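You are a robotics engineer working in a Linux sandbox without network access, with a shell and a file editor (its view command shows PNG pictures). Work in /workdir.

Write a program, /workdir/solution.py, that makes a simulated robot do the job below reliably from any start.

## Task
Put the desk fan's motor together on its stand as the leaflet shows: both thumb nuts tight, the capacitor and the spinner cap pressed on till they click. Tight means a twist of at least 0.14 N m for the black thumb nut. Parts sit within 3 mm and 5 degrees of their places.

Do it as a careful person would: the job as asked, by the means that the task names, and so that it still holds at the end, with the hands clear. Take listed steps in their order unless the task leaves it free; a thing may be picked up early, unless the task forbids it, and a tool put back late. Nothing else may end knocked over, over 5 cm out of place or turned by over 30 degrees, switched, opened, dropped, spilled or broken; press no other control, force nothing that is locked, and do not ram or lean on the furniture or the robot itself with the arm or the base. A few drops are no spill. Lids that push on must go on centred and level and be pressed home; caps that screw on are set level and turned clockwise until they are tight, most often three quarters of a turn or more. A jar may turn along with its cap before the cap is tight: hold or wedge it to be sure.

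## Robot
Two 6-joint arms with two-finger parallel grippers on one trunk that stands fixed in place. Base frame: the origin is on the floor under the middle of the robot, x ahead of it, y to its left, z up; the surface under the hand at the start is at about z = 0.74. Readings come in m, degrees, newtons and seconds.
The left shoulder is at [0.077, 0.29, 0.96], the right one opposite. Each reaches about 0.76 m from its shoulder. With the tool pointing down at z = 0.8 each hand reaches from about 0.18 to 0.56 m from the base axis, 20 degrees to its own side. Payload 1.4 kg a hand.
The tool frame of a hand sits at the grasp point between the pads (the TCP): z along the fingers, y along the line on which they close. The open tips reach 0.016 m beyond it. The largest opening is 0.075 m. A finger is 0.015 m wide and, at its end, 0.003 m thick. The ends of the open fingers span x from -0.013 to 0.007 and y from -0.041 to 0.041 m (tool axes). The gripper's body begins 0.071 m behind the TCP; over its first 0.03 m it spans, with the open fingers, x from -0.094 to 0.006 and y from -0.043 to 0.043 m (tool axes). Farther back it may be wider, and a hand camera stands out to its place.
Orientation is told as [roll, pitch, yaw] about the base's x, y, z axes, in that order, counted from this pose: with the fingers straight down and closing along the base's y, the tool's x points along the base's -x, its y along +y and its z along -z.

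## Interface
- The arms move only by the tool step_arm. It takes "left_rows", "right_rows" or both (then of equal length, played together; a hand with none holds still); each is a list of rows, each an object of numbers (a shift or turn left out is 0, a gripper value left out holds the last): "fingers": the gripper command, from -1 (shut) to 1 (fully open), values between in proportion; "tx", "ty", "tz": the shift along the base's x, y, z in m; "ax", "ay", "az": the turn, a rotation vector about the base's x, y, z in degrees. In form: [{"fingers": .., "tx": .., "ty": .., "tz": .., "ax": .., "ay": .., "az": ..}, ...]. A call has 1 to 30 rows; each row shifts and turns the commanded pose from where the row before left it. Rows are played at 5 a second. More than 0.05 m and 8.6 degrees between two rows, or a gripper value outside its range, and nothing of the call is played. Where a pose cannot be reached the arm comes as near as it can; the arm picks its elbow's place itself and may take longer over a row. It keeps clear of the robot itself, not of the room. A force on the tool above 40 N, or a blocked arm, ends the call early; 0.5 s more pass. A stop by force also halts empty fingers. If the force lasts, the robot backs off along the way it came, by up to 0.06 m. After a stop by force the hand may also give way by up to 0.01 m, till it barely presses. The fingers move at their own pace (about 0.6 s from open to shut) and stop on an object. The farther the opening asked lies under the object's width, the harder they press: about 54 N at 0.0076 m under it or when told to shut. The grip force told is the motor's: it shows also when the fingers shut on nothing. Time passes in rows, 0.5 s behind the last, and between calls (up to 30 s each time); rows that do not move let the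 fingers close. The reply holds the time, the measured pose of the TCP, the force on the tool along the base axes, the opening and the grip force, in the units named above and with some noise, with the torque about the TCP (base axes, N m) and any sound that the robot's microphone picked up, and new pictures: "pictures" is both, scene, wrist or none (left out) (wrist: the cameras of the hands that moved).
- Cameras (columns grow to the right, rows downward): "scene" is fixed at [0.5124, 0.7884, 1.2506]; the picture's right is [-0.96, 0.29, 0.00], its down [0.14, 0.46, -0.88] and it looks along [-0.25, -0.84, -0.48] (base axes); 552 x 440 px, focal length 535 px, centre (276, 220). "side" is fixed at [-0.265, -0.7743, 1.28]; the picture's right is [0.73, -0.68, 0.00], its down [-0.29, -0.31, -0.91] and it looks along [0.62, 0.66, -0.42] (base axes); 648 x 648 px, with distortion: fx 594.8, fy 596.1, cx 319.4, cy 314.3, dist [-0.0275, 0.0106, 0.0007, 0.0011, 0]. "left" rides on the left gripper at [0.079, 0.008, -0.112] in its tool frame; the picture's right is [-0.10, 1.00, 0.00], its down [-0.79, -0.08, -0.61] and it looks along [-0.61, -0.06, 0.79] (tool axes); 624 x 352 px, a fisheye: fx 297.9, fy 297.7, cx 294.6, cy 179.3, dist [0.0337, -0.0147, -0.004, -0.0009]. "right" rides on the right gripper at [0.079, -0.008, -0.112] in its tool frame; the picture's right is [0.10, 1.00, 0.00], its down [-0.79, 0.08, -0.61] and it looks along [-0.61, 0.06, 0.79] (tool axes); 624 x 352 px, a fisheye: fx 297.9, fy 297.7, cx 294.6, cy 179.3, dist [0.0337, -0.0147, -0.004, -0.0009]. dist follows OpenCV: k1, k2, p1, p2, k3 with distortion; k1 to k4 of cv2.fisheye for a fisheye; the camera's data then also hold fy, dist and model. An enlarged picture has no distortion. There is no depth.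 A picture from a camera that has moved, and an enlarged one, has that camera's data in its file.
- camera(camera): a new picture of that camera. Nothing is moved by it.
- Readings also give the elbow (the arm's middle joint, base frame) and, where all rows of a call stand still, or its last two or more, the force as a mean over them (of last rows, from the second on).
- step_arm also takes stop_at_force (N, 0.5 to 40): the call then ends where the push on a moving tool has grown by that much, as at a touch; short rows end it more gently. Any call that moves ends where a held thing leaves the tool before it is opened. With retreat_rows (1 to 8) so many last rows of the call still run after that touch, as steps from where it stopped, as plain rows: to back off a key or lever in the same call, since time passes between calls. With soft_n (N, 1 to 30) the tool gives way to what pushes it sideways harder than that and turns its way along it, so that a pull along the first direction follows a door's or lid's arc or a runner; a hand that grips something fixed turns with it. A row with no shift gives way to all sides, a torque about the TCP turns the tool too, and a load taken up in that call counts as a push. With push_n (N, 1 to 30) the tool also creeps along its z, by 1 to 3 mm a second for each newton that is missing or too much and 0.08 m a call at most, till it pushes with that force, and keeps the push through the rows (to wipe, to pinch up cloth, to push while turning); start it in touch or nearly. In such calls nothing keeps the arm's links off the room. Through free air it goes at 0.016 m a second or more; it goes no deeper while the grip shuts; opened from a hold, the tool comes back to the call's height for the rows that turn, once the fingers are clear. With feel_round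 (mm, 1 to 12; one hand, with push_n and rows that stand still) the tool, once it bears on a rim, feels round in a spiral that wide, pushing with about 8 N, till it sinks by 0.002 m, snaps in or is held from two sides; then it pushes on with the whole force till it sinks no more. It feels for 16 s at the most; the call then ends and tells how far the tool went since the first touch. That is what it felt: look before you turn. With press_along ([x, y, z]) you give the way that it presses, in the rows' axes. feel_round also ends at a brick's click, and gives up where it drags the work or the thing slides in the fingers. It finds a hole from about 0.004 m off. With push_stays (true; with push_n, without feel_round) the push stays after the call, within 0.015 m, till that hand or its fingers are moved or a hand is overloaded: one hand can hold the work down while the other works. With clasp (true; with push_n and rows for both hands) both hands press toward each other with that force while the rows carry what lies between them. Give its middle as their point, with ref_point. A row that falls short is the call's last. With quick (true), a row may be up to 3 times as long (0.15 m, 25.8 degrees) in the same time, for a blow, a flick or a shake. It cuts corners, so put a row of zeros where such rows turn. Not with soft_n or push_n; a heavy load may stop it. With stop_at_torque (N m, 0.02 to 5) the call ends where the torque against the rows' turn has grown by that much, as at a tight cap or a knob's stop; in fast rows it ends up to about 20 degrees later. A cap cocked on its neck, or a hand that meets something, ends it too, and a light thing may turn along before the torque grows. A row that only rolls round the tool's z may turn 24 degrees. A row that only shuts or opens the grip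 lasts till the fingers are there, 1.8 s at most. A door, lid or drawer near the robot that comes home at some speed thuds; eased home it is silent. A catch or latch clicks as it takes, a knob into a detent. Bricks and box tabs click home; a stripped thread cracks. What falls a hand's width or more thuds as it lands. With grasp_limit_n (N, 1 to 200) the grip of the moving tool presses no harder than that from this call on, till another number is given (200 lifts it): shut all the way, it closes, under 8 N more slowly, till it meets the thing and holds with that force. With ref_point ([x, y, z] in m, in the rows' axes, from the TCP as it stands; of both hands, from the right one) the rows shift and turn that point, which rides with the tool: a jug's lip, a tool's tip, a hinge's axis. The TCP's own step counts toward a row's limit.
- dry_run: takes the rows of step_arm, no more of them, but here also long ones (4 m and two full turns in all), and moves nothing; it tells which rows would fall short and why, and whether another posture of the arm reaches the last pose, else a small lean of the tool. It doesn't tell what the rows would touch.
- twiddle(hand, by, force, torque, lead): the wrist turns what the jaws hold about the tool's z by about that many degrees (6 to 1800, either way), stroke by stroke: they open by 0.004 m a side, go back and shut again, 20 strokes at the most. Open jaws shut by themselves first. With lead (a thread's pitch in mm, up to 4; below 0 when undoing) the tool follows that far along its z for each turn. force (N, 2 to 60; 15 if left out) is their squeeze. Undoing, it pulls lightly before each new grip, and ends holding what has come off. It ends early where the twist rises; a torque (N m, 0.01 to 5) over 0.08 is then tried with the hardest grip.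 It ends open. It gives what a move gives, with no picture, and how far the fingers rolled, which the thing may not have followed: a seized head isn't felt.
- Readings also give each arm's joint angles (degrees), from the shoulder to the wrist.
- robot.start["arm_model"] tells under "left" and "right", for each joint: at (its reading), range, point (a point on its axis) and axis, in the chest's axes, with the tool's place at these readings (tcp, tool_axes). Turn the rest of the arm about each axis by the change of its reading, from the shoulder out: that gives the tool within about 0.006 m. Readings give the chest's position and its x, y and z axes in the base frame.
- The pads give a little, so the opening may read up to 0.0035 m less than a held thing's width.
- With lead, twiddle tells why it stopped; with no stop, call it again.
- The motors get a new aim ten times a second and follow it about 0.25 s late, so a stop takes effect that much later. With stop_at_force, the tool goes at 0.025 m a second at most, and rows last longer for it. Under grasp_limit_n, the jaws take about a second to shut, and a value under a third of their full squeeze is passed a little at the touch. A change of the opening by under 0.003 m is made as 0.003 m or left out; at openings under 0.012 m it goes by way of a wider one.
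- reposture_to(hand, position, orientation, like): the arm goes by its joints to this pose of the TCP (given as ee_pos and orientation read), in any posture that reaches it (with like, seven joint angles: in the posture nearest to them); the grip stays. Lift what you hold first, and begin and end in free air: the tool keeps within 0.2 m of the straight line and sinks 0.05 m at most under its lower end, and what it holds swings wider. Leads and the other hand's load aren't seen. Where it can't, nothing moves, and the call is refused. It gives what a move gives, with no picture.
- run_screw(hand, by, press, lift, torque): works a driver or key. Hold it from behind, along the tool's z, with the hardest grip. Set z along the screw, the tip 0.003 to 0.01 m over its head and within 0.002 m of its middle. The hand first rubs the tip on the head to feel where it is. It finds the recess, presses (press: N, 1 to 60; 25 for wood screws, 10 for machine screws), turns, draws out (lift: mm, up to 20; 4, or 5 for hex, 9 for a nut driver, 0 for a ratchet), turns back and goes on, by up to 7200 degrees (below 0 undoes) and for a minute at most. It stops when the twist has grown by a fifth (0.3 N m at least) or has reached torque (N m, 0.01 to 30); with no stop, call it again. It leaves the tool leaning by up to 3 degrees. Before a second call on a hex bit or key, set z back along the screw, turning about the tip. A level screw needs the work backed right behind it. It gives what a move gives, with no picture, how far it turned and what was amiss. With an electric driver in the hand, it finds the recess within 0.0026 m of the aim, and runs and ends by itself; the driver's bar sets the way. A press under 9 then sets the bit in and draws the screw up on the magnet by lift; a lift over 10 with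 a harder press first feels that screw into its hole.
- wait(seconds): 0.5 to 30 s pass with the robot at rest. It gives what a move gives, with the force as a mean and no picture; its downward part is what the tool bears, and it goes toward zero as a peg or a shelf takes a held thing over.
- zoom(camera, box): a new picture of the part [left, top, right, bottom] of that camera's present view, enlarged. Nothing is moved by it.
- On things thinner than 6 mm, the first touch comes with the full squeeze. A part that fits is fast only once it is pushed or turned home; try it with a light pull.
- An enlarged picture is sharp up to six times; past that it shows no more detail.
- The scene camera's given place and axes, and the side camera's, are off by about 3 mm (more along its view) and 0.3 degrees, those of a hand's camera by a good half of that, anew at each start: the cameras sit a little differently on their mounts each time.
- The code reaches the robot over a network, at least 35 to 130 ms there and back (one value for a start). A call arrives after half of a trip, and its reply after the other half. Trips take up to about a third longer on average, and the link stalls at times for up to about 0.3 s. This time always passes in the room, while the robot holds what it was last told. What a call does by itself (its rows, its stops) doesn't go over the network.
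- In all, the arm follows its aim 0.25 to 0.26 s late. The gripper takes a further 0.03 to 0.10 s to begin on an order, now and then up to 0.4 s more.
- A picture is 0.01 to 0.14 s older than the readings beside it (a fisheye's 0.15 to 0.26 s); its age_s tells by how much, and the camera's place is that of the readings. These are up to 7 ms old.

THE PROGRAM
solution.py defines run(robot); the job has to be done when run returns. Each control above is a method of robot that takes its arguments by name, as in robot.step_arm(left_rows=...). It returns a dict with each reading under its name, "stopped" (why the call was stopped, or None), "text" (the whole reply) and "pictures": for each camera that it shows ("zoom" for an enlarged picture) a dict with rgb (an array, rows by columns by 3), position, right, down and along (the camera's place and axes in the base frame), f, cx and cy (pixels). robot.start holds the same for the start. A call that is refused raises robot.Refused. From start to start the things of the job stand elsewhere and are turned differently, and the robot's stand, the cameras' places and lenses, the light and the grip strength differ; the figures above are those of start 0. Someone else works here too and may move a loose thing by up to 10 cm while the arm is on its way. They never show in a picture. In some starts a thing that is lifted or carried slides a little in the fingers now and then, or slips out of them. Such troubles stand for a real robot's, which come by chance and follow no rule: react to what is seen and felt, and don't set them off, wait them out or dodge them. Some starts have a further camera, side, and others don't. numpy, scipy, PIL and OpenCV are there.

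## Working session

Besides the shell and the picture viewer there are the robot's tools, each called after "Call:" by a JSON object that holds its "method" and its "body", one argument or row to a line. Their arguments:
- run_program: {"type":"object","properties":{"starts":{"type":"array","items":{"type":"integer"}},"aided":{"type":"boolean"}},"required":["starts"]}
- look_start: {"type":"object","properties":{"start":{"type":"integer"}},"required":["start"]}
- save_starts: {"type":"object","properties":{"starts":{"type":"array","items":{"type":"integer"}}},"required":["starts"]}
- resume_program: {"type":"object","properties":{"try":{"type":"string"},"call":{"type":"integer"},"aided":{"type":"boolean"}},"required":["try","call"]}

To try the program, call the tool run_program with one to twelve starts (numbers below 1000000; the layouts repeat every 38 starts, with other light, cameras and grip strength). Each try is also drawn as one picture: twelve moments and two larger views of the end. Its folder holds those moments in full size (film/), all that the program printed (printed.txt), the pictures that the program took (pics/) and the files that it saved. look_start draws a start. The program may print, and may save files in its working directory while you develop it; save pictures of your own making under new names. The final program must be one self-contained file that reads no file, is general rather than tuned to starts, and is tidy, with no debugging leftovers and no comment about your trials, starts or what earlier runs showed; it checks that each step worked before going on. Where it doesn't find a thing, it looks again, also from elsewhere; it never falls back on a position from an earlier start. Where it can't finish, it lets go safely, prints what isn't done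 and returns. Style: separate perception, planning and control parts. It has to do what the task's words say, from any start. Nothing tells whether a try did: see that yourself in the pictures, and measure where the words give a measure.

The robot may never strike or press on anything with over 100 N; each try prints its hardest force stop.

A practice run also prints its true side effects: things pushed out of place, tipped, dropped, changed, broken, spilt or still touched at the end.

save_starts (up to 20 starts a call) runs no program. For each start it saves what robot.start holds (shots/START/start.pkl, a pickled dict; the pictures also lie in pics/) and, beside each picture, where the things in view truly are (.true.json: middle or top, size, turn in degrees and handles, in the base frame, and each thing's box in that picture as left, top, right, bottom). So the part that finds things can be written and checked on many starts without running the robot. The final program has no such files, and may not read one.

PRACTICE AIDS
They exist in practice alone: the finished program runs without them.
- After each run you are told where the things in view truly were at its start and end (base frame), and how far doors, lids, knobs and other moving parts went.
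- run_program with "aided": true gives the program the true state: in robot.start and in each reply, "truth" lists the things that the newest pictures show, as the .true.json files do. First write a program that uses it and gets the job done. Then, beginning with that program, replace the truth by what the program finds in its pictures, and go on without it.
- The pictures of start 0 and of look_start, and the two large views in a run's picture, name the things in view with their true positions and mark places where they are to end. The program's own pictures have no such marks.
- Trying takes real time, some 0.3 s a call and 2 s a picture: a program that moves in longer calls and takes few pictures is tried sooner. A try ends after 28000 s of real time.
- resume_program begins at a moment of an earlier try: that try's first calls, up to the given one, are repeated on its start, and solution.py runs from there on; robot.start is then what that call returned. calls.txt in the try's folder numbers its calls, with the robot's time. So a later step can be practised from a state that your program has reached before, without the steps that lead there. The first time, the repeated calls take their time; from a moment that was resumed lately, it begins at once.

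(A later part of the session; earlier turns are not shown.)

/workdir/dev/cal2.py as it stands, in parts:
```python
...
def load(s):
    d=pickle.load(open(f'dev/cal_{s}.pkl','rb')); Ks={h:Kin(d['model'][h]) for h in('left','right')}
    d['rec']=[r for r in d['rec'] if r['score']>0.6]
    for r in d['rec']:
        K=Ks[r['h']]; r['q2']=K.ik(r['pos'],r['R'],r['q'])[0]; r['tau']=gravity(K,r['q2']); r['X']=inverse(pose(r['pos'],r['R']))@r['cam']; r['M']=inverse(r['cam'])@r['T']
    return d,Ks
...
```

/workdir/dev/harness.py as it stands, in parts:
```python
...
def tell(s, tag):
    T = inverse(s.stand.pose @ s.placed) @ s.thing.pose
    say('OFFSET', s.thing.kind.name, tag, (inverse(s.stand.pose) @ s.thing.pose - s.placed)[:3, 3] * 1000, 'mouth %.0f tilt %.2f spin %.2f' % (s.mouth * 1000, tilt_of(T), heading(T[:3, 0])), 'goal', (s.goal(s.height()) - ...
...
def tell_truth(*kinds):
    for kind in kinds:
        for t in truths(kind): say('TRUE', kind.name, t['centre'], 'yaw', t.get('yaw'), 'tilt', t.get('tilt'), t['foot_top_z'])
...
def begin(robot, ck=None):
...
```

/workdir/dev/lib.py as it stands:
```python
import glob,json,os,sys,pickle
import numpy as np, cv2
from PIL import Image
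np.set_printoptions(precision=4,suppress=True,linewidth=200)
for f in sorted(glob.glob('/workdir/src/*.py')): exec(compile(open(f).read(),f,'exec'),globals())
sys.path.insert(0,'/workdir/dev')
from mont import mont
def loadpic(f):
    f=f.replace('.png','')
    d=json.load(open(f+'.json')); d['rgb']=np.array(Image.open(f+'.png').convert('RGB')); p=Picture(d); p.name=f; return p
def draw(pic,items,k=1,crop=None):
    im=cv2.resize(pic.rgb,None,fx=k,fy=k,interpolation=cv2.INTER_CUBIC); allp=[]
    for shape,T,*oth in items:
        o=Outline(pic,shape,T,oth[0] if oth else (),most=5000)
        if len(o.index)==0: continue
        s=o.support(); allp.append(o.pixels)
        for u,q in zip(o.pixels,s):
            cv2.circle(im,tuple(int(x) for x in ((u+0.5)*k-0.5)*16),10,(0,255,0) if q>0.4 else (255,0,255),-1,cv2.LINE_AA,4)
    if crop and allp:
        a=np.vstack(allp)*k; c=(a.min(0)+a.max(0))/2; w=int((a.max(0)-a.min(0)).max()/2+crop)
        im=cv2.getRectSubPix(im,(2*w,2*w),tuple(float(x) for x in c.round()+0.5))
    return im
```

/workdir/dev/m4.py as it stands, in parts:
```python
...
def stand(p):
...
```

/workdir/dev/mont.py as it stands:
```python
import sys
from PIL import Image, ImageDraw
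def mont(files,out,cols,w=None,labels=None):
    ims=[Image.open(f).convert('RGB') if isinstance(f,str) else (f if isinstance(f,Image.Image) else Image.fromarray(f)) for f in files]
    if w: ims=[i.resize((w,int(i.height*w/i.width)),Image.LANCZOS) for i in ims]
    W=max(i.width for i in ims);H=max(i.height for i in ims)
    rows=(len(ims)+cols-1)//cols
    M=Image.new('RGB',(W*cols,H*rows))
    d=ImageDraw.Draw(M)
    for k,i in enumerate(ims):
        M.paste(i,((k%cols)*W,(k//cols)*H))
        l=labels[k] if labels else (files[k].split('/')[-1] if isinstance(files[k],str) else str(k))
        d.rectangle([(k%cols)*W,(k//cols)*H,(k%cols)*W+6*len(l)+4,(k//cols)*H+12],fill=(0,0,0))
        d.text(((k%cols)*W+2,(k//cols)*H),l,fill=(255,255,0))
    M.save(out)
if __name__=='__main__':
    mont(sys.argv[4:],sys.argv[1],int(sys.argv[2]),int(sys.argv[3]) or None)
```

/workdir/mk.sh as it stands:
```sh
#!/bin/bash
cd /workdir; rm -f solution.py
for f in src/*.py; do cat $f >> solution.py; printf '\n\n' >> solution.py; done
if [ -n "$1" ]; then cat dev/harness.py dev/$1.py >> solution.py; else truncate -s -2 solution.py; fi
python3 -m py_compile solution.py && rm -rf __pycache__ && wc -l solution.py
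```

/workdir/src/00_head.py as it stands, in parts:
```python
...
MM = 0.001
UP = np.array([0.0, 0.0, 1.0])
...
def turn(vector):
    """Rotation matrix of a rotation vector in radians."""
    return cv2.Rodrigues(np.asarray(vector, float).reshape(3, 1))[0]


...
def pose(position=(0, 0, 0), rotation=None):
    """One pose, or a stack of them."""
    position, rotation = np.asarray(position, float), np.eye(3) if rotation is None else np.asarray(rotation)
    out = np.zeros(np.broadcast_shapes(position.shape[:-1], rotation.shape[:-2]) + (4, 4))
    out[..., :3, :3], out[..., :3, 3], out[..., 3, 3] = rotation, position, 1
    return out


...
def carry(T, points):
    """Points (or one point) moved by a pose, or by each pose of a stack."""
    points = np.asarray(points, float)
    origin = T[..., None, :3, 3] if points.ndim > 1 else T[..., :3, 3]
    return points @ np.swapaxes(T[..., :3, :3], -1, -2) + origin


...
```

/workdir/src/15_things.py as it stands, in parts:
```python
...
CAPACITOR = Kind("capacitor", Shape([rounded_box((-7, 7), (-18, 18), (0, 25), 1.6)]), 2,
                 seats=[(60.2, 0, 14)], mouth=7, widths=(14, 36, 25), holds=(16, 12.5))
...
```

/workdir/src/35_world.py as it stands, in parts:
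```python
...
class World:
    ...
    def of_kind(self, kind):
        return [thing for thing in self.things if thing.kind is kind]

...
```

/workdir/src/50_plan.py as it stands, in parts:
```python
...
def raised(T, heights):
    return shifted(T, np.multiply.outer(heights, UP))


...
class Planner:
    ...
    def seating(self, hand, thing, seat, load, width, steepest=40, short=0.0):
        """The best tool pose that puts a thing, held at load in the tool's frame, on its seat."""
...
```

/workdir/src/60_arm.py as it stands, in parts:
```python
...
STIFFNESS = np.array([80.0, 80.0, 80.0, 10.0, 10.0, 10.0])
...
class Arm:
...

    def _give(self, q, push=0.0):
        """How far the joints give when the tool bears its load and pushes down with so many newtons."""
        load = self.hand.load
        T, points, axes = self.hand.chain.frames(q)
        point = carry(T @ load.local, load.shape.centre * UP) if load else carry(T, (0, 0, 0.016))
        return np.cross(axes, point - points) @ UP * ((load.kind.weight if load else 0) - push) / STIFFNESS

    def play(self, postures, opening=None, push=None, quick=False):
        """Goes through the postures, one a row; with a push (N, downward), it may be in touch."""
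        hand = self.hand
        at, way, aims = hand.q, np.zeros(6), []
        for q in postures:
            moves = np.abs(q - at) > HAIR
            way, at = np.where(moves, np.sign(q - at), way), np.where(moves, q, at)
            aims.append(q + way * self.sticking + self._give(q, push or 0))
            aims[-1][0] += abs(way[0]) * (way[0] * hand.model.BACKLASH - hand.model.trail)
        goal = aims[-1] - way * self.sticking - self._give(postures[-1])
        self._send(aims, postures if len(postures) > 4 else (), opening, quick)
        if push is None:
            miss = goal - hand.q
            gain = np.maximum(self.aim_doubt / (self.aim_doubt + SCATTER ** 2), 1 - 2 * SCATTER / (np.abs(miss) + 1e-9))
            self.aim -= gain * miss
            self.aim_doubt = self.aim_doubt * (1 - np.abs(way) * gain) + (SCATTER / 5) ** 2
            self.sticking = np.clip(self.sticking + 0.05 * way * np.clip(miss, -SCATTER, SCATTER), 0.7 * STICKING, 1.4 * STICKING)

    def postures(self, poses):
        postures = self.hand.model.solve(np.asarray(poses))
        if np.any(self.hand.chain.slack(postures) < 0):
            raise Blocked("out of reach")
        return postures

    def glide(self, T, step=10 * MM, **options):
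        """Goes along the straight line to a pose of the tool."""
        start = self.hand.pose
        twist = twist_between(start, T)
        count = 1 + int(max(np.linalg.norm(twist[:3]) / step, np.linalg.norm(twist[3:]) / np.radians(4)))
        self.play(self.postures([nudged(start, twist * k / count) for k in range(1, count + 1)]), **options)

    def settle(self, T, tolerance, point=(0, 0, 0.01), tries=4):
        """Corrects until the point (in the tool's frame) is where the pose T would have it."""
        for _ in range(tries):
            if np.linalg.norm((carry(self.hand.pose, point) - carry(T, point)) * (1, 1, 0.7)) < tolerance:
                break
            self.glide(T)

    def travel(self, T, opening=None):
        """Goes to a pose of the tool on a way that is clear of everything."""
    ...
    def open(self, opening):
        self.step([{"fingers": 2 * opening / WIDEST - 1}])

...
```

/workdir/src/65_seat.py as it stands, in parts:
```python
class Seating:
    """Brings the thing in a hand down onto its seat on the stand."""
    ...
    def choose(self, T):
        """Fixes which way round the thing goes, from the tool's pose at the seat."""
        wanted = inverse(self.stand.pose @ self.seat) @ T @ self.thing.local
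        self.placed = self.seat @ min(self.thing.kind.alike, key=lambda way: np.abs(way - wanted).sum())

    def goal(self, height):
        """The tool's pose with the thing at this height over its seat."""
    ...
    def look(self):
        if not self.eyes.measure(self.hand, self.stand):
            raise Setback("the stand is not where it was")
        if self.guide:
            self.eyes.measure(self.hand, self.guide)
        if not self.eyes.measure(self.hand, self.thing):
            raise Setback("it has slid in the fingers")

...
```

```bash
cd /workdir; grep -E "RESULT|TRUE|press|heard|over|look|released" runs/027_start0/dev.txt | cut -c1-170
```

```text
[30 59] OFFSET capacitor after look [-0.78 -0.65 22.13] mouth 7 tilt 0.30 spin 0.06 goal [-0.46  0.89]
[33 63] OFFSET capacitor after look [-0.14 -0.47 13.63] mouth 7 tilt 0.24 spin 0.09 goal [-0.49  0.28]
[36 67] OFFSET capacitor over [ 2.63  3.05 12.  ] mouth 7 tilt 11.54 spin -0.47 goal [1.33 1.62]
[37 71] OFFSET capacitor RESULT tilt-in [1.   0.68 6.32] mouth 7 tilt 0.41 spin -0.06 goal [ 0.11 -1.13]
[38 72] OFFSET capacitor RESULT sunk [0.87 0.62 5.83] mouth 7 tilt 0.41 spin -0.12 goal [ 0.11 -0.94]
[38 72] TRUE capacitor [0.418, 0.03, 0.774] yaw 70.0 tilt 1 [0.761, 0.787]
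[42 77] OFFSET capacitor RESULT peck [0.78 0.18 6.58] mouth 7 tilt 0.35 spin 0.09 goal [-0.19 -0.67]
[43 83] OFFSET capacitor RESULT rock [ 0.05 -0.41  7.19] mouth 7 tilt 0.28 spin -0.07 goal [-0.36  0.21]
[44 85] OFFSET capacitor RESULT sunk [-0.27 -0.1   6.12] mouth 7 tilt 0.20 spin -0.17 goal [-0.02  0.37]
[44 85] TRUE capacitor [0.418, 0.029, 0.774] yaw 70.0 tilt 1 [0.761, 0.786]
[47 86] OFFSET capacitor after look [ 1.43  0.37 10.4 ] mouth 7 tilt 0.47 spin 0.08 goal [-0.32 -1.35]
[50 90] OFFSET capacitor over [ 2.05  4.76 10.06] mouth 7 tilt 11.45 spin -0.46 goal [2.97 1.5 ]
[51 94] OFFSET capacitor RESULT tilt-in [-1.22  0.3   4.42] mouth 7 tilt 0.12 spin 0.03 goal [0.73 0.99]
[52 95] OFFSET capacitor RESULT sunk [-1.06  0.55  3.56] mouth 7 tilt 0.20 spin -0.06 goal [0.85 0.72]
[52 95] TRUE capacitor [0.417, 0.027, 0.772] yaw 70.0 tilt 1 [0.76, 0.785]
[56 100] OFFSET capacitor RESULT peck [0.78 2.1  6.02] mouth 7 tilt 0.36 spin -0.23 goal [ 1.59 -1.33]
[57 106] OFFSET capacitor RESULT rock [ 1.44 -0.32  6.55] mouth 7 tilt 0.58 spin -0.34 goal [-0.72 -0.99]
[58 108] OFFSET capacitor RESULT sunk [ 0.48 -0.27  5.11] mouth 7 tilt 0.29 spin -0.24 goal [-0.39 -0.23]
[58 108] TRUE capacitor [0.418, 0.029, 0.774] yaw 69.0 tilt 1 [0.761, 0.786]
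[61 109] OFFSET capacitor after look [2.26 2.52 9.37] mouth 7 tilt 0.82 spin -0.10 goal [ 1.31 -2.74]
[62 112] OFFSET capacitor over [ 1.98  1.86 13.36] mouth 7 tilt 11.05 spin -0.48 goal [0.5  2.43]
[63 115] OFFSET capacitor RESULT tilt-in [-0.35  0.14  3.6 ] mouth 7 tilt 0.52 spin -0.19 goal [0.08 0.12]
[64 116] OFFSET capacitor RESULT sunk [-1.08  0.47  2.99] mouth 7 tilt 0.51 spin -0.15 goal [0.65 0.7 ]
[64 116] TRUE capacitor [0.417, 0.027, 0.772] yaw 69.0 tilt 1 [0.759, 0.784]
[68 121] OFFSET capacitor RESULT peck [0.74 0.61 5.61] mouth 7 tilt 0.19 spin -0.18 goal [ 0.28 -0.83]
[69 127] OFFSET capacitor RESULT rock [ 0.45 -0.12  5.66] mouth 7 tilt 0.60 spin -0.14 goal [-0.26 -0.11]
[70 129] OFFSET capacitor RESULT sunk [0.41 0.47 4.79] mouth 7 tilt 0.55 spin -0.17 goal [ 0.24 -0.3 ]
[70 129] TRUE capacitor [0.418, 0.028, 0.774] yaw 69.0 tilt 1 [0.761, 0.786]
[73 130] OFFSET capacitor after look [1.32 1.95 8.55] mouth 7 tilt 0.61 spin -0.24 goal [ 1.18 -1.7 ]
[74 133] OFFSET capacitor over [ 1.6   2.03 13.28] mouth 7 tilt 11.30 spin -0.51 goal [0.81 2.84]
[75 136] OFFSET capacitor RESULT tilt-in [0.3  1.88 5.14] mouth 7 tilt 0.60 spin -0.03 goal [ 1.39 -0.93]
[76 138] OFFSET capacitor RESULT sunk [0.39 1.79 4.84] mouth 7 tilt 0.57 spin 0.00 goal [ 1.29 -0.93]
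[76 138] TRUE capacitor [0.417, 0.029, 0.774] yaw 70.0 tilt 1 [0.761, 0.787]
[79 141] OFFSET capacitor RESULT peck [-0.04  0.16  5.56] mouth 7 tilt 0.07 spin 0.07 goal [ 0.14 -0.  ]
[80 148] OFFSET capacitor RESULT rock [-0.6 -0.1  4.6] mouth 7 tilt 0.20 spin -0.11 goal [0.06 0.68]
[81 149] OFFSET capacitor RESULT sunk [-0.51  0.24  3.62] mouth 7 tilt 0.28 spin -0.03 goal [0.28 0.4 ]
[81 149] TRUE capacitor [0.417, 0.027, 0.772] yaw 70.0 tilt 1 [0.759, 0.785]
[83 149] OFFSET capacitor after look [ 0.06 -0.2   4.67] mouth 7 tilt 0.29 spin -0.03 goal [-0.3  -0.07]
[85 151] OFFSET capacitor press 3 [ 0.93 -0.07  5.3 ] mouth 7 tilt 0.28 spin 0.15 goal [-0.51 -0.79]
[85 151] TRUE capacitor [0.417, 0.027, 0.772] yaw 70.0 tilt 1 [0.759, 0.785]
[86 153] OFFSET capacitor press 6 [0.98 0.1  4.  ] mouth 7 tilt 0.28 spin 0.19 goal [-0.37 -0.9 ]
[86 153] TRUE capacitor [0.417, 0.027, 0.772] yaw 70.0 tilt 1 [0.759, 0.785]
[87 154] OFFSET capacitor press 9 [1.15 1.48 2.75] mouth 7 tilt 0.38 spin 0.11 goal [ 0.83 -1.52]
[87 154] TRUE capacitor [0.417, 0.027, 0.771] yaw 70.0 tilt 1 [0.758, 0.784]
[88 155] OFFSET capacitor press 12 [1.16 1.78 1.39] mouth 7 tilt 0.48 spin 0.16 goal [ 1.06 -1.63]
[88 155] TRUE capacitor [0.417, 0.028, 0.77] yaw 70.0 tilt 1 [0.758, 0.783]
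[89 156] OFFSET capacitor press 16 [ 0.4   2.75 -0.24] mouth 7 tilt 0.68 spin 0.19 goal [ 2.18 -1.17]
[89 156] TRUE capacitor [0.417, 0.028, 0.77] yaw 70.0 tilt 1 [0.757, 0.782]
[90 158]    step l 3  [412.9  14.7 781.2] F [1.8, -1.7, 15.2] M [-0.11, -0.02, -0.04] g 34.9  ['heard: snap']
[90 158] OFFSET capacitor press 20 [ 1.14  2.97 -4.34] mouth 7 tilt 0.96 spin 0.17 goal [ 2.09 -1.79]
[90 158] TRUE capacitor [0.418, 0.028, 0.766] yaw 70.0 tilt 1 [0.753, 0.779]
[95 162] OFFSET capacitor released [ 0.72 -0.04 -0.13] mouth 7 tilt 0.28 spin 0.44 goal [-22.47 -56.82]
[95 162] TRUE capacitor [0.418, 0.028, 0.766] yaw 70.0 tilt 0 [0.754, 0.779]
[95 162] TRUE stand [0.4, -0.017, 0.783] yaw 69.0 tilt 0 [0.74, 0.826]
```

```bash
cd /workdir; python3 - <<'E'
import re
p='src/60_arm.py'; s=open(p).read()
s=s.replace('''    def _give(self, q, push=0.0):
        """How far the joints give when the tool bears its load and pushes down with so many newtons."""
''','''    def _give(self, q, push=0.0):
        """How far the joints give when the tool bears its load and pushes: by a force, or so many newtons down."""
''')
s=s.replace('''        return np.cross(axes, point - points) @ UP * ((load.kind.weight if load else 0) - push) / STIFFNESS
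''','''        force = (load.kind.weight if load else 0) * UP + (push if np.ndim(push) else -push * UP)
        return np.cross(axes, point - points) @ force / STIFFNESS
''')
s=s.replace("self._give(q, push or 0))","self._give(q, 0 if push is None else push))")
open(p,'w').write(s)
E
cat > dev/x3.py <<'E'
exec(open('/workdir/dev/ins.py').read())
def tipped(s, height, shift, ax, ay):
    T = s.goal(height); S = s.stand.pose; R = S[:3, :3]
    pivot = carry(S @ raised(s.placed, height), (0, 0, 0))
    return pose(pivot + R @ (np.array(shift) * MM), R @ turn(np.radians([ax, ay, 0])) @ R.T) @ pose(-pivot) @ T
@guarded
def run(robot):
    job = begin(robot, '/workdir/runs/025_start0/ck_held.pkl'); w, e, P = job.world, job.eyes, job.planner; L, R = job.arms; one = lambda k: w.of_kind(k)[0]
    th = one(CAPACITOR); h = L.hand; r = P.seating(h, th, CAPACITOR.seats[0], th.local, 0.036); s = Seating(L, e, CAPACITOR.seats[0], None); s.choose(r.pose); s.opening = r.opening
    L.travel(s.goal(0.02)); s.look()
    for k in range(12):
        L.glide(s.goal(0.016), 6 * MM, push=0.0); 
        if k % 3 == 0: s.look()
        sx, sy = (1, -1)[k % 2], (1, -1)[k // 2 % 2]   # wall is at -sx, -sy
        ax, ay = 5 * sy, -10 * sx
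        F = lambda fx, fy, fz: s.stand.pose[:3, :3] @ (-sx * fx, -sy * fy, -fz)
        go = lambda way, f: L.play(L.postures([tipped(s, z * MM, (sx * x, sy * y, 0), a * ax, b * ay) for z, x, y, a, b in way]), push=f)
        L.glide(tipped(s, 0.013, (2 * sx, 2 * sy, 0), ax, ay), 4 * MM)
        L.settle(tipped(s, 0.013, (2 * sx, 2 * sy, 0), ax, ay), 1.2 * MM, th.local[:3, 3], 2); tell(s, 'over')
        go([(10, 2, 2, 1, 1), (8, 2, 2, 1, 1), (6.5, 2, 2, 1, 1)], F(0, 0, 0.8)); tell(s, 'down')
        go([(6.5, 0, 0, 1, 1), (6.5, -2, -2, 1, 1), (6, -2, -2, 1, 1), (6, -2, -2, .6, 1), (6, -2, -2, .3, 1), (6, -2, -1.5, 0, 1), (5, -2, -1, 0, .7), (5, -2, -1, 0, .4), (4, -2, -1, 0, .2), (4, -1.5, -1, 0, 0)], F(1.2, 1.0, 1.5)); tell(s, 'righted')
        L.glide(s.goal(0.002), 3 * MM, push=2.5); tell(s, 'RESULT sunk %d %d' % (sx, sy)); tell_truth(CAPACITOR)
E
./mk.sh x3
```

```text
1718 solution.py
```

Call:
{"method": "resume_program", "body": {
  "try": "025_start0",
  "call": 27,
  "aided": true
}}

```text
start 0: the program ran to its end; ended at 180 s after 83 calls; force stops 0; side effects: fan capacitor is still touched; picture: runs/028_start0/film.png
truly, at the start (base frame, m): blue motor stand middle [0.4, -0.017, 0.783], turned 69.0 degrees; bronze bush middle [0.361, 0.157, 0.756], turned 90.0 degrees; wound stator middle [0.252, -0.223, 0.763], turned 100.0 degrees; rotor with its shaft middle [0.455, 0.225, 0.804], turned -90.0 degrees; red fibre collar middle [0.433, 0.322, 0.746], turned -2.0 degrees; front motor shell middle [0.2, -0.393, 0.755], turned -174.0 degrees; teal fan blade middle [0.427, -0.38, 0.761], turned 163.0 degrees; black thumb nut middle [0.373, 0.288, 0.754], turned 81.0 degrees; black thumb nut middle [0.325, 0.189, 0.754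], turned -90.0 degrees; yellow run capacitor middle [0.26, 0.189, 0.76], turned -90.0 degrees; white spinner cap middle [0.224, 0.306, 0.754], turned 163.0 degrees; small fan parts board middle [0.36, 0.225, 0.752], turned -90.0 degrees; large fan parts board middle [0.365, -0.339, 0.744], turned -94.0 degrees; fan motor leaflet middle [0.651, -0.118, 0.873], turned -91.0 degrees; red t-shirt middle [0.641, 0.239, 0.772], its own corners (two of the hem, then the upper outer ends) [[0.637, 0.318, 0.741], [0.645, 0.246, 0.741], [0.543, 0.19, 0.741], [0.718, 0.294, 0.741]], the middle of its top edge [0.619, 0.155, 0.745], 20% lying open; steel test chassis middle [0.53, 0.1, 1.391], turned -90.0 degrees
truly, at the end (base frame, m): blue motor stand middle [0.4, -0.017, 0.783], turned 69.0 degrees; bronze bush middle [0.361, 0.157, 0.756], turned 90.0 degrees; wound stator middle [0.252, -0.223, 0.763], turned 100.0 degrees; rotor with its shaft middle [0.455, 0.225, 0.804], turned -90.0 degrees; red fibre collar middle [0.433, 0.322, 0.746], turned -2.0 degrees; front motor shell middle [0.2, -0.393, 0.755], turned -174.0 degrees; teal fan blade middle [0.427, -0.38, 0.761], turned 163.0 degrees; black thumb nut middle [0.373, 0.288, 0.754], turned 81.0 degrees; black thumb nut middle [0.325, 0.189, 0.754], turned -90.0 degrees; yellow run capacitor middle [0.418, 0.028, 0.773], turned 69.0 degrees; white spinner cap middle [0.224, 0.306, 0.754], turned 163.0 degrees; small fan parts board middle [0.36, 0.225, 0.752], turned -90.0 degrees; large fan parts board middle [0.365, -0.339, 0.744], turned -94.0 degrees; fan motor leaflet middle [0.651, -0.118, 0.873], turned -91.0 degrees; red t-shirt middle [0.641, 0.239, 0.772], its own corners (two of the hem, then the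 upper outer ends) [[0.637, 0.318, 0.741], [0.645, 0.246, 0.741], [0.543, 0.19, 0.741], [0.718, 0.294, 0.741]], the middle of its top edge [0.619, 0.155, 0.745], 20% lying open; mug middle [0.02, -0.71, 0.847], turned 110.0 degrees
calls 110 sim 180.4 real 269 cpu 13
```

```bash
cd /workdir; grep -E "OFFSET|TRUE|heard" runs/028_start0/dev.txt | cut -c1-110 | sed 's/OFFSET capacitor//; s/mouth 7//'
```

```text
[30 59]  after look [-0.43 -0.47 22.11]  tilt 0.12 spin 0.09 goal [-0.33  0.52]
[33 63]  after look [ 0.33  0.68 16.41]  tilt 0.39 spin -0.30 goal [ 0.36 -0.49]
[35 66]  over [ 1.33  1.69 12.27]  tilt 11.08 spin -0.56 goal [0.56 3.11]
[36 68]  down [2.79 3.65 7.74]  tilt 11.65 spin -0.64 goal [1.76 1.31]
[37 71]  righted [-3.45 -0.34  6.15]  tilt 0.48 spin -0.32 goal [0.66 3.33]
[38 72]  RESULT sunk 1 1 [-1.55 -0.07  4.84]  tilt 0.35 spin -0.23 goal [0.32 1.48]
[38 72] TRUE capacitor [0.417, 0.027, 0.772] yaw 69.0 tilt 1 [0.759, 0.785]
[42 77]  over [-1.13  1.29 12.99]  tilt 10.96 spin 0.24 goal [-1.97 -2.76]
[43 78]  down [-1.13  1.9   9.38]  tilt 11.07 spin 0.48 goal [-1.5  -2.93]
[44 81]  righted [ 8.   -5.18  6.51]  tilt 1.23 spin 0.40 goal [-7.3  -5.26]
[45 83]  RESULT sunk -1 1 [ 5.99 -5.06  6.27]  tilt 0.86 spin 0.43 goal [-6.55 -3.58]
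[45 83] TRUE capacitor [0.426, 0.035, 0.774] yaw 70.0 tilt 2 [0.761, 0.787]
[49 88]  over [ 2.31 -1.48 11.63]  tilt 11.09 spin 0.38 goal [1.33 1.89]
[50 89]  down [ 2.38 -0.13  7.12]  tilt 11.00 spin 0.37 goal [2.56 1.31]
[51 92]  righted [-5.39  1.39  6.67]  tilt 0.54 spin -0.09 goal [3.22 4.33]
[52 94]  RESULT sunk 1 -1 [-1.61  0.14  4.74]  tilt 0.23 spin -0.32 goal [0.63 1.38]
[52 94] TRUE capacitor [0.417, 0.027, 0.772] yaw 69.0 tilt 1 [0.76, 0.785]
[55 95]  after look [ 0.6  -0.73 15.33]  tilt 0.16 spin -0.01 goal [-0.91 -0.37]
[56 98]  over [-1.63 -1.86 11.73]  tilt 10.95 spin -0.30 goal [-0.73 -2.72]
[57 99]  down [-1.23  0.53  6.25]  tilt 10.94 spin -0.25 goal [ 1.37 -3.93]
[58 102]  righted [0.8  2.27 4.37]  tilt 0.19 spin -0.10 goal [ 1.8  -1.61]
[59 103]  RESULT sunk -1 -1 [-0.7   0.44  4.28]  tilt 0.24 spin -0.20 goal [0.56 0.45]
[59 103] TRUE capacitor [0.418, 0.028, 0.772] yaw 70.0 tilt 1 [0.76, 0.785]
[63 108]  over [ 0.6  -1.24 16.32]  tilt 10.74 spin -0.29 goal [-1.76  4.68]
[64 110]  down [2.52 2.33 7.01]  tilt 11.30 spin -0.48 goal [0.79 1.88]
[65 112]  righted [-2.83 -0.33  5.79]  tilt 0.08 spin -0.25 goal [0.69 2.73]
[66 114]  RESULT sunk 1 1 [-1.62  0.28  3.82]  tilt 0.09 spin -0.35 goal [0.83 1.38]
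[66 114] TRUE capacitor [0.417, 0.027, 0.772] yaw 69.0 tilt 1 [0.759, 0.785]
[69 118]  over [-1.71  1.83 13.89]  tilt 11.14 spin 0.50 goal [-1.31 -2.46]
[70 119]  down [-0.91  3.91  6.22]  tilt 11.09 spin 0.47 goal [ 0.27 -3.81]
[71 122]  righted [ 2.36 -0.5   5.13]  tilt 0.18 spin -0.23 goal [-1.35 -1.97]
[72 123]  RESULT sunk -1 1 [-1.39  0.37  3.88]  tilt 0.24 spin -0.30 goal [0.74 1.12]
[72 123] TRUE capacitor [0.418, 0.028, 0.772] yaw 69.0 tilt 1 [0.759, 0.785]
[75 125]  after look [ 0.4  -2.52 16.48]  tilt 0.55 spin 0.13 goal [-2.31  0.35]
[76 128]  over [ 2.05 -1.92 11.85]  tilt 11.28 spin 0.27 goal [1.16 2.24]
[77 129]  down [ 1.65 -0.6   6.05]  tilt 11.05 spin 0.23 goal [2.47 2.08]
[78 132]  righted [-4.18  1.37  5.54]  tilt 0.55 spin -0.08 goal [2.66 3.21]
[79 133]  RESULT sunk 1 -1 [-0.86  0.42  4.2 ]  tilt 0.18 spin -0.11 goal [0.66 0.59]
[79 133] TRUE capacitor [0.417, 0.027, 0.772] yaw 70.0 tilt 1 [0.76, 0.785]
[82 137]  over [-1.18 -1.66 12.59]  tilt 11.02 spin -0.22 goal [-0.62 -3.22]
[83 138]  down [-1.25  0.47  6.27]  tilt 10.86 spin -0.48 goal [ 1.2  -3.85]
[84 141]  righted [1.02 1.73 5.01]  tilt 0.10 spin -0.09 goal [ 1.31 -1.57]
[85 142]  RESULT sunk -1 -1 [-0.82  0.18  4.28]  tilt 0.22 spin -0.28 goal [0.36 0.7 ]
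[85 142] TRUE capacitor [0.418, 0.028, 0.772] yaw 69.0 tilt 1 [0.76, 0.785]
[87 145]  over [ 1.26  2.14 13.81]  tilt 10.91 spin -0.77 goal [1.11 2.96]
[88 147]  down [2.24 1.92 6.77]  tilt 11.19 spin -0.44 goal [0.59 2.24]
[89 149]  righted [-2.72 -0.36  5.85]  tilt 0.26 spin -0.31 goal [0.5  2.64]
[90 151]  RESULT sunk 1 1 [-1.25  0.23  3.91]  tilt 0.29 spin -0.13 goal [0.53 1.15]
[90 151] TRUE capacitor [0.417, 0.027, 0.772] yaw 69.0 tilt 1 [0.759, 0.785]
[93 152]  after look [-0.59 -0.21 14.55]  tilt 0.44 spin -0.10 goal [-0.16  0.53]
[95 156]  over [-1.98  2.03 13.16]  tilt 11.11 spin 0.52 goal [-1.1  -2.18]
[96 157]  down [-1.82  3.65  5.54]  tilt 11.19 spin 0.62 goal [ 0.29 -2.87]
[97 160]  righted [ 2.62 -0.99  4.98]  tilt 0.17 spin -0.06 goal [-1.87 -2.18]
[98 162]  RESULT sunk -1 1 [-0.84  0.13  3.98]  tilt 0.37 spin -0.25 goal [0.31 0.62]
[98 162] TRUE capacitor [0.418, 0.028, 0.772] yaw 69.0 tilt 1 [0.76, 0.785]
[100 164]  over [ 2.37 -1.15 12.34]  tilt 10.82 spin 0.42 goal [1.65 1.5 ]
[101 166]  down [ 1.9  -0.29  6.01]  tilt 11.32 spin 0.17 goal [2.69 1.9 ]
[102 169]  righted [-4.18  1.3   6.15]  tilt 0.46 spin -0.28 goal [2.69 3.27]
[103 170]  RESULT sunk 1 -1 [-0.94  0.34  4.32]  tilt 0.11 spin -0.12 goal [0.69 0.74]
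[103 170] TRUE capacitor [0.417, 0.027, 0.773] yaw 69.0 tilt 1 [0.76, 0.785]
[107 175]  over [-2.78 -4.89 13.91]  tilt 11.54 spin -0.61 goal [-2.84 -0.8 ]
[108 176]  down [-1.82  0.24  6.61]  tilt 10.81 spin -0.44 goal [ 1.2  -3.21]
[109 179]  righted [0.84 1.59 5.08]  tilt 0.25 spin -0.16 goal [ 1.15 -1.44]
[110 180]  RESULT sunk -1 -1 [-0.56  0.59  4.26]  tilt 0.33 spin -0.27 goal [0.6  0.31]
[110 180] TRUE capacitor [0.418, 0.028, 0.773] yaw 69.0 tilt 1 [0.76, 0.786]
```

```bash
cd /workdir; cat dev/t_reach.py dev/t_tab.py; python3 dev/t_tab.py | cut -c1-200; python3 dev/mont.py v/a.png 4 480 $(for s in 1 2 3 4 5 6 7 8 9 10 11 13; do echo shots/$s/pics/000_left.png shots/$s/pics/000_right.png; done)
```

```text
from lib import *
def truth(s):
    T={}
    for f in sorted(glob.glob(f'/workdir/shots/{s}/pics/*.true.json')):
        j=json.load(open(f)); j=[v for v in j.values() if isinstance(v,list) and v and isinstance(v[0],dict)][0]
        for t in j: T[(t['name'],tuple(t['centre']))]=t
    return lambda n:[t for (k,_),t in T.items() if k==n]
if __name__=='__main__':
  for s in range(0,38,2):
    g=truth(s); st=g('blue motor stand')[0]; o=np.array(st['centre'])-yawed(st['yaw'])@[0.0125,0,0]
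    print(s,o[:2].round(2),*[(g(n)[0]['centre'],g(n)[0].get('yaw')) if g(n) else None for n in('small fan parts board','large fan parts board','fan motor leaflet','red t-shirt')])
  for n in('small fan parts board','large fan parts board','fan motor leaflet','red t-shirt','rotor with its shaft'): print(g(n)[0])
from t_reach import *
for s in range(38):
    g=truth(s); st=g('blue motor stand')[0]; o=np.array(st['centre'])-yawed(st['yaw'])@[0.0125,0,0]
    row='%2d st(%.2f,%5.2f,%4d)'%(s,o[0],o[1],st['yaw'])
    for n,a in(('bronze bush','bu'),('red fibre collar','co'),('black thumb nut','nu'),('yellow run capacitor','ca'),('white spinner cap','cp'),('wound stator','sr'),('front motor shell','sh'),('teal fan blade','bl')):
        for t in g(n):
            b=np.array([.06,.3*np.sign(t['centre'][1])]); row+=' %s%d/%d'%(a,t['tilt'],np.linalg.norm(np.array(t['centre'][:2])-b)*100)
    print(row)
 0 st(0.40,-0.03,  69) bu0/33 co90/37 nu0/31 nu0/28 ca0/22 cp27/16 sr15/20 sh9/16 bl0/37
 1 st(0.41, 0.09, -57) bu0/44 co90/42 nu0/32 nu0/23 ca0/22 cp163/23 sr14/33 sh9/15 bl0/35
 2 st(0.45,-0.08, 125) bu0/39 co0/40 nu23/22 nu0/31 ca90/25 cp0/23 sr0/25 sh9/25 bl10/42
 3 st(0.54, 0.13, -10) bu0/55 co0/44 nu0/32 nu0/38 ca90/33 cp24/43 sr0/37 sh0/36 bl0/50
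 4 st(0.54, 0.01, -84) bu0/42 co0/52 nu0/44 nu90/38 ca90/33 cp86/28 sr0/38 sh9/33 bl0/50
 5 st(0.38, 0.12, -33) bu90/31 co0/29 nu48/31 nu0/22 ca90/24 cp0/31 sr11/27 sh9/15 bl0/37
 6 st(0.39,-0.02,  33) bu90/44 co0/41 nu0/28 nu0/23 ca90/14 cp0/23 sr0/23 sh6/16 bl0/36
 7 st(0.52, 0.06, -45) bu0/47 co0/59 nu0/36 nu0/41 ca92/38 cp0/32 sr0/38 sh9/31 bl0/50
 8 st(0.34,-0.16, 149) bu0/44 co0/36 nu90/25 nu0/31 ca90/25 cp23/16 sr0/34 sh9/17 bl0/38
 9 st(0.53, 0.07,-152) bu0/42 co0/51 nu26/26 nu0/33 ca90/36 cp23/32 sr0/42 sh6/26 bl0/48
10 st(0.49,-0.05, -21) bu0/43 co0/51 nu0/36 nu0/39 ca90/27 cp0/29 sr12/38 sh6/30 bl0/43
11 st(0.50,-0.01, 166) bu0/54 co0/29 nu0/35 nu0/37 ca90/33 cp0/27 sr0/47 sh0/28 bl0/46
12 st(0.39, 0.09, 176) bu0/31 co0/37 nu0/15 nu0/17 ca90/21 cp0/24 sr0/22 sh0/23 bl0/37
13 st(0.54,-0.01,-119) bu0/57 co0/57 nu0/42 nu0/42 ca90/33 cp0/37 sr0/37 sh9/31 bl0/50
14 st(0.44,-0.07,-130) bu0/41 co0/26 nu0/29 nu0/32 ca90/24 cp24/30 sr0/25 sh0/28 bl0/41
15 st(0.46,-0.15, -18) bu90/42 co0/46 nu24/28 nu0/32 ca90/26 cp0/20 sr0/26 sh0/27 bl0/44
16 st(0.50,-0.10, 114) bu0/55 co0/55 nu21/37 nu25/29 ca90/38 cp0/28 sr0/30 sh9/32 bl0/43
17 st(0.44, 0.08,  78) bu0/20 co0/44 nu0/33 nu0/32 ca70/21 cp0/27 sr0/25 sh9/25 bl0/41
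18 st(0.50, 0.04, -17) bu90/55 co0/43 nu21/32 nu0/34 ca90/35 cp0/41 sr0/36 sh6/27 bl0/39
19 st(0.46, 0.07,-176) bu90/49 co0/44 nu0/31 nu0/29 ca90/24 cp0/22 sr0/28 sh6/19 bl0/41
20 st(0.44, 0.04,-175) bu90/45 co0/42 nu0/27 nu22/15 ca92/16 cp24/27 sr10/27 sh9/14 bl0/34
21 st(0.55, 0.01, 108) bu90/60 co0/56 nu0/32 nu90/31 ca90/37 cp29/39 sr10/38 sh9/31 bl0/47
22 st(0.57, 0.03, -88) bu0/57 co0/53 nu0/32 nu0/35 ca90/33 cp0/37 sr14/37 sh9/29 bl0/49
23 st(0.59,-0.02, 106) bu0/59 co0/49 nu0/29 nu0/41 ca90/32 cp0/33 sr15/44 sh9/27 bl0/42
24 st(0.48,-0.01,-123) bu0/37 co0/44 nu22/28 nu0/27 ca105/23 cp0/19 sr15/26 sh0/27 bl0/41
25 st(0.42, 0.04, -20) bu0/44 co0/41 nu0/32 nu0/30 ca90/23 cp0/27 sr0/33 sh6/21 bl0/41
26 st(0.47, 0.04,  68) bu0/39 co0/38 nu0/28 nu0/30 ca90/25 cp26/20 sr0/27 sh9/24 bl0/39
27 st(0.49, 0.14, -41) bu0/48 co90/55 nu0/42 nu0/34 ca90/27 cp0/39 sr0/31 sh6/24 bl0/44
28 st(0.56,-0.07, -90) bu0/56 co90/53 nu0/38 nu0/38 ca90/44 cp0/35 sr0/36 sh9/40 bl0/51
29 st(0.53,-0.07, -46) bu0/47 co90/52 nu0/30 nu0/42 ca90/33 cp0/43 sr0/36 sh6/36 bl0/50
30 st(0.49, 0.08, 108) bu0/27 co0/40 nu26/35 nu0/30 ca0/30 cp0/38 sr12/35 sh6/25 bl0/43
31 st(0.44, 0.05, -47) bu0/36 co0/46 nu0/20 nu0/23 ca90/27 cp0/35 sr0/32 sh6/22 bl0/40
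32 st(0.52,-0.07,  24) bu0/52 co0/49 nu23/31 nu0/37 ca90/31 cp0/35 sr0/30 sh9/29 bl0/50
33 st(0.57, 0.09, -28) bu0/45 co0/52 nu0/43 nu0/39 ca90/35 cp0/38 sr0/37 sh9/30 bl0/50
34 st(0.43,-0.02,  10) bu0/34 co0/43 nu0/15 nu0/23 ca0/20 cp180/12 sr0/23 sh0/20 bl0/36
35 st(0.46, 0.05,-145) bu0/46 co0/39 nu0/34 nu0/30 ca61/21 cp29/25 sr13/26 sh9/26 bl0/41
36 st(0.54, 0.01,-163) bu0/30 co0/48 nu0/39 nu0/37 ca0/30 cp0/31 sr12/34 sh8/29 bl0/46
37 st(0.52, 0.03,-172) bu0/50 co0/42 nu0/37 nu90/25 ca90/31 cp0/28 sr0/52 sh8/26 bl0/45
```

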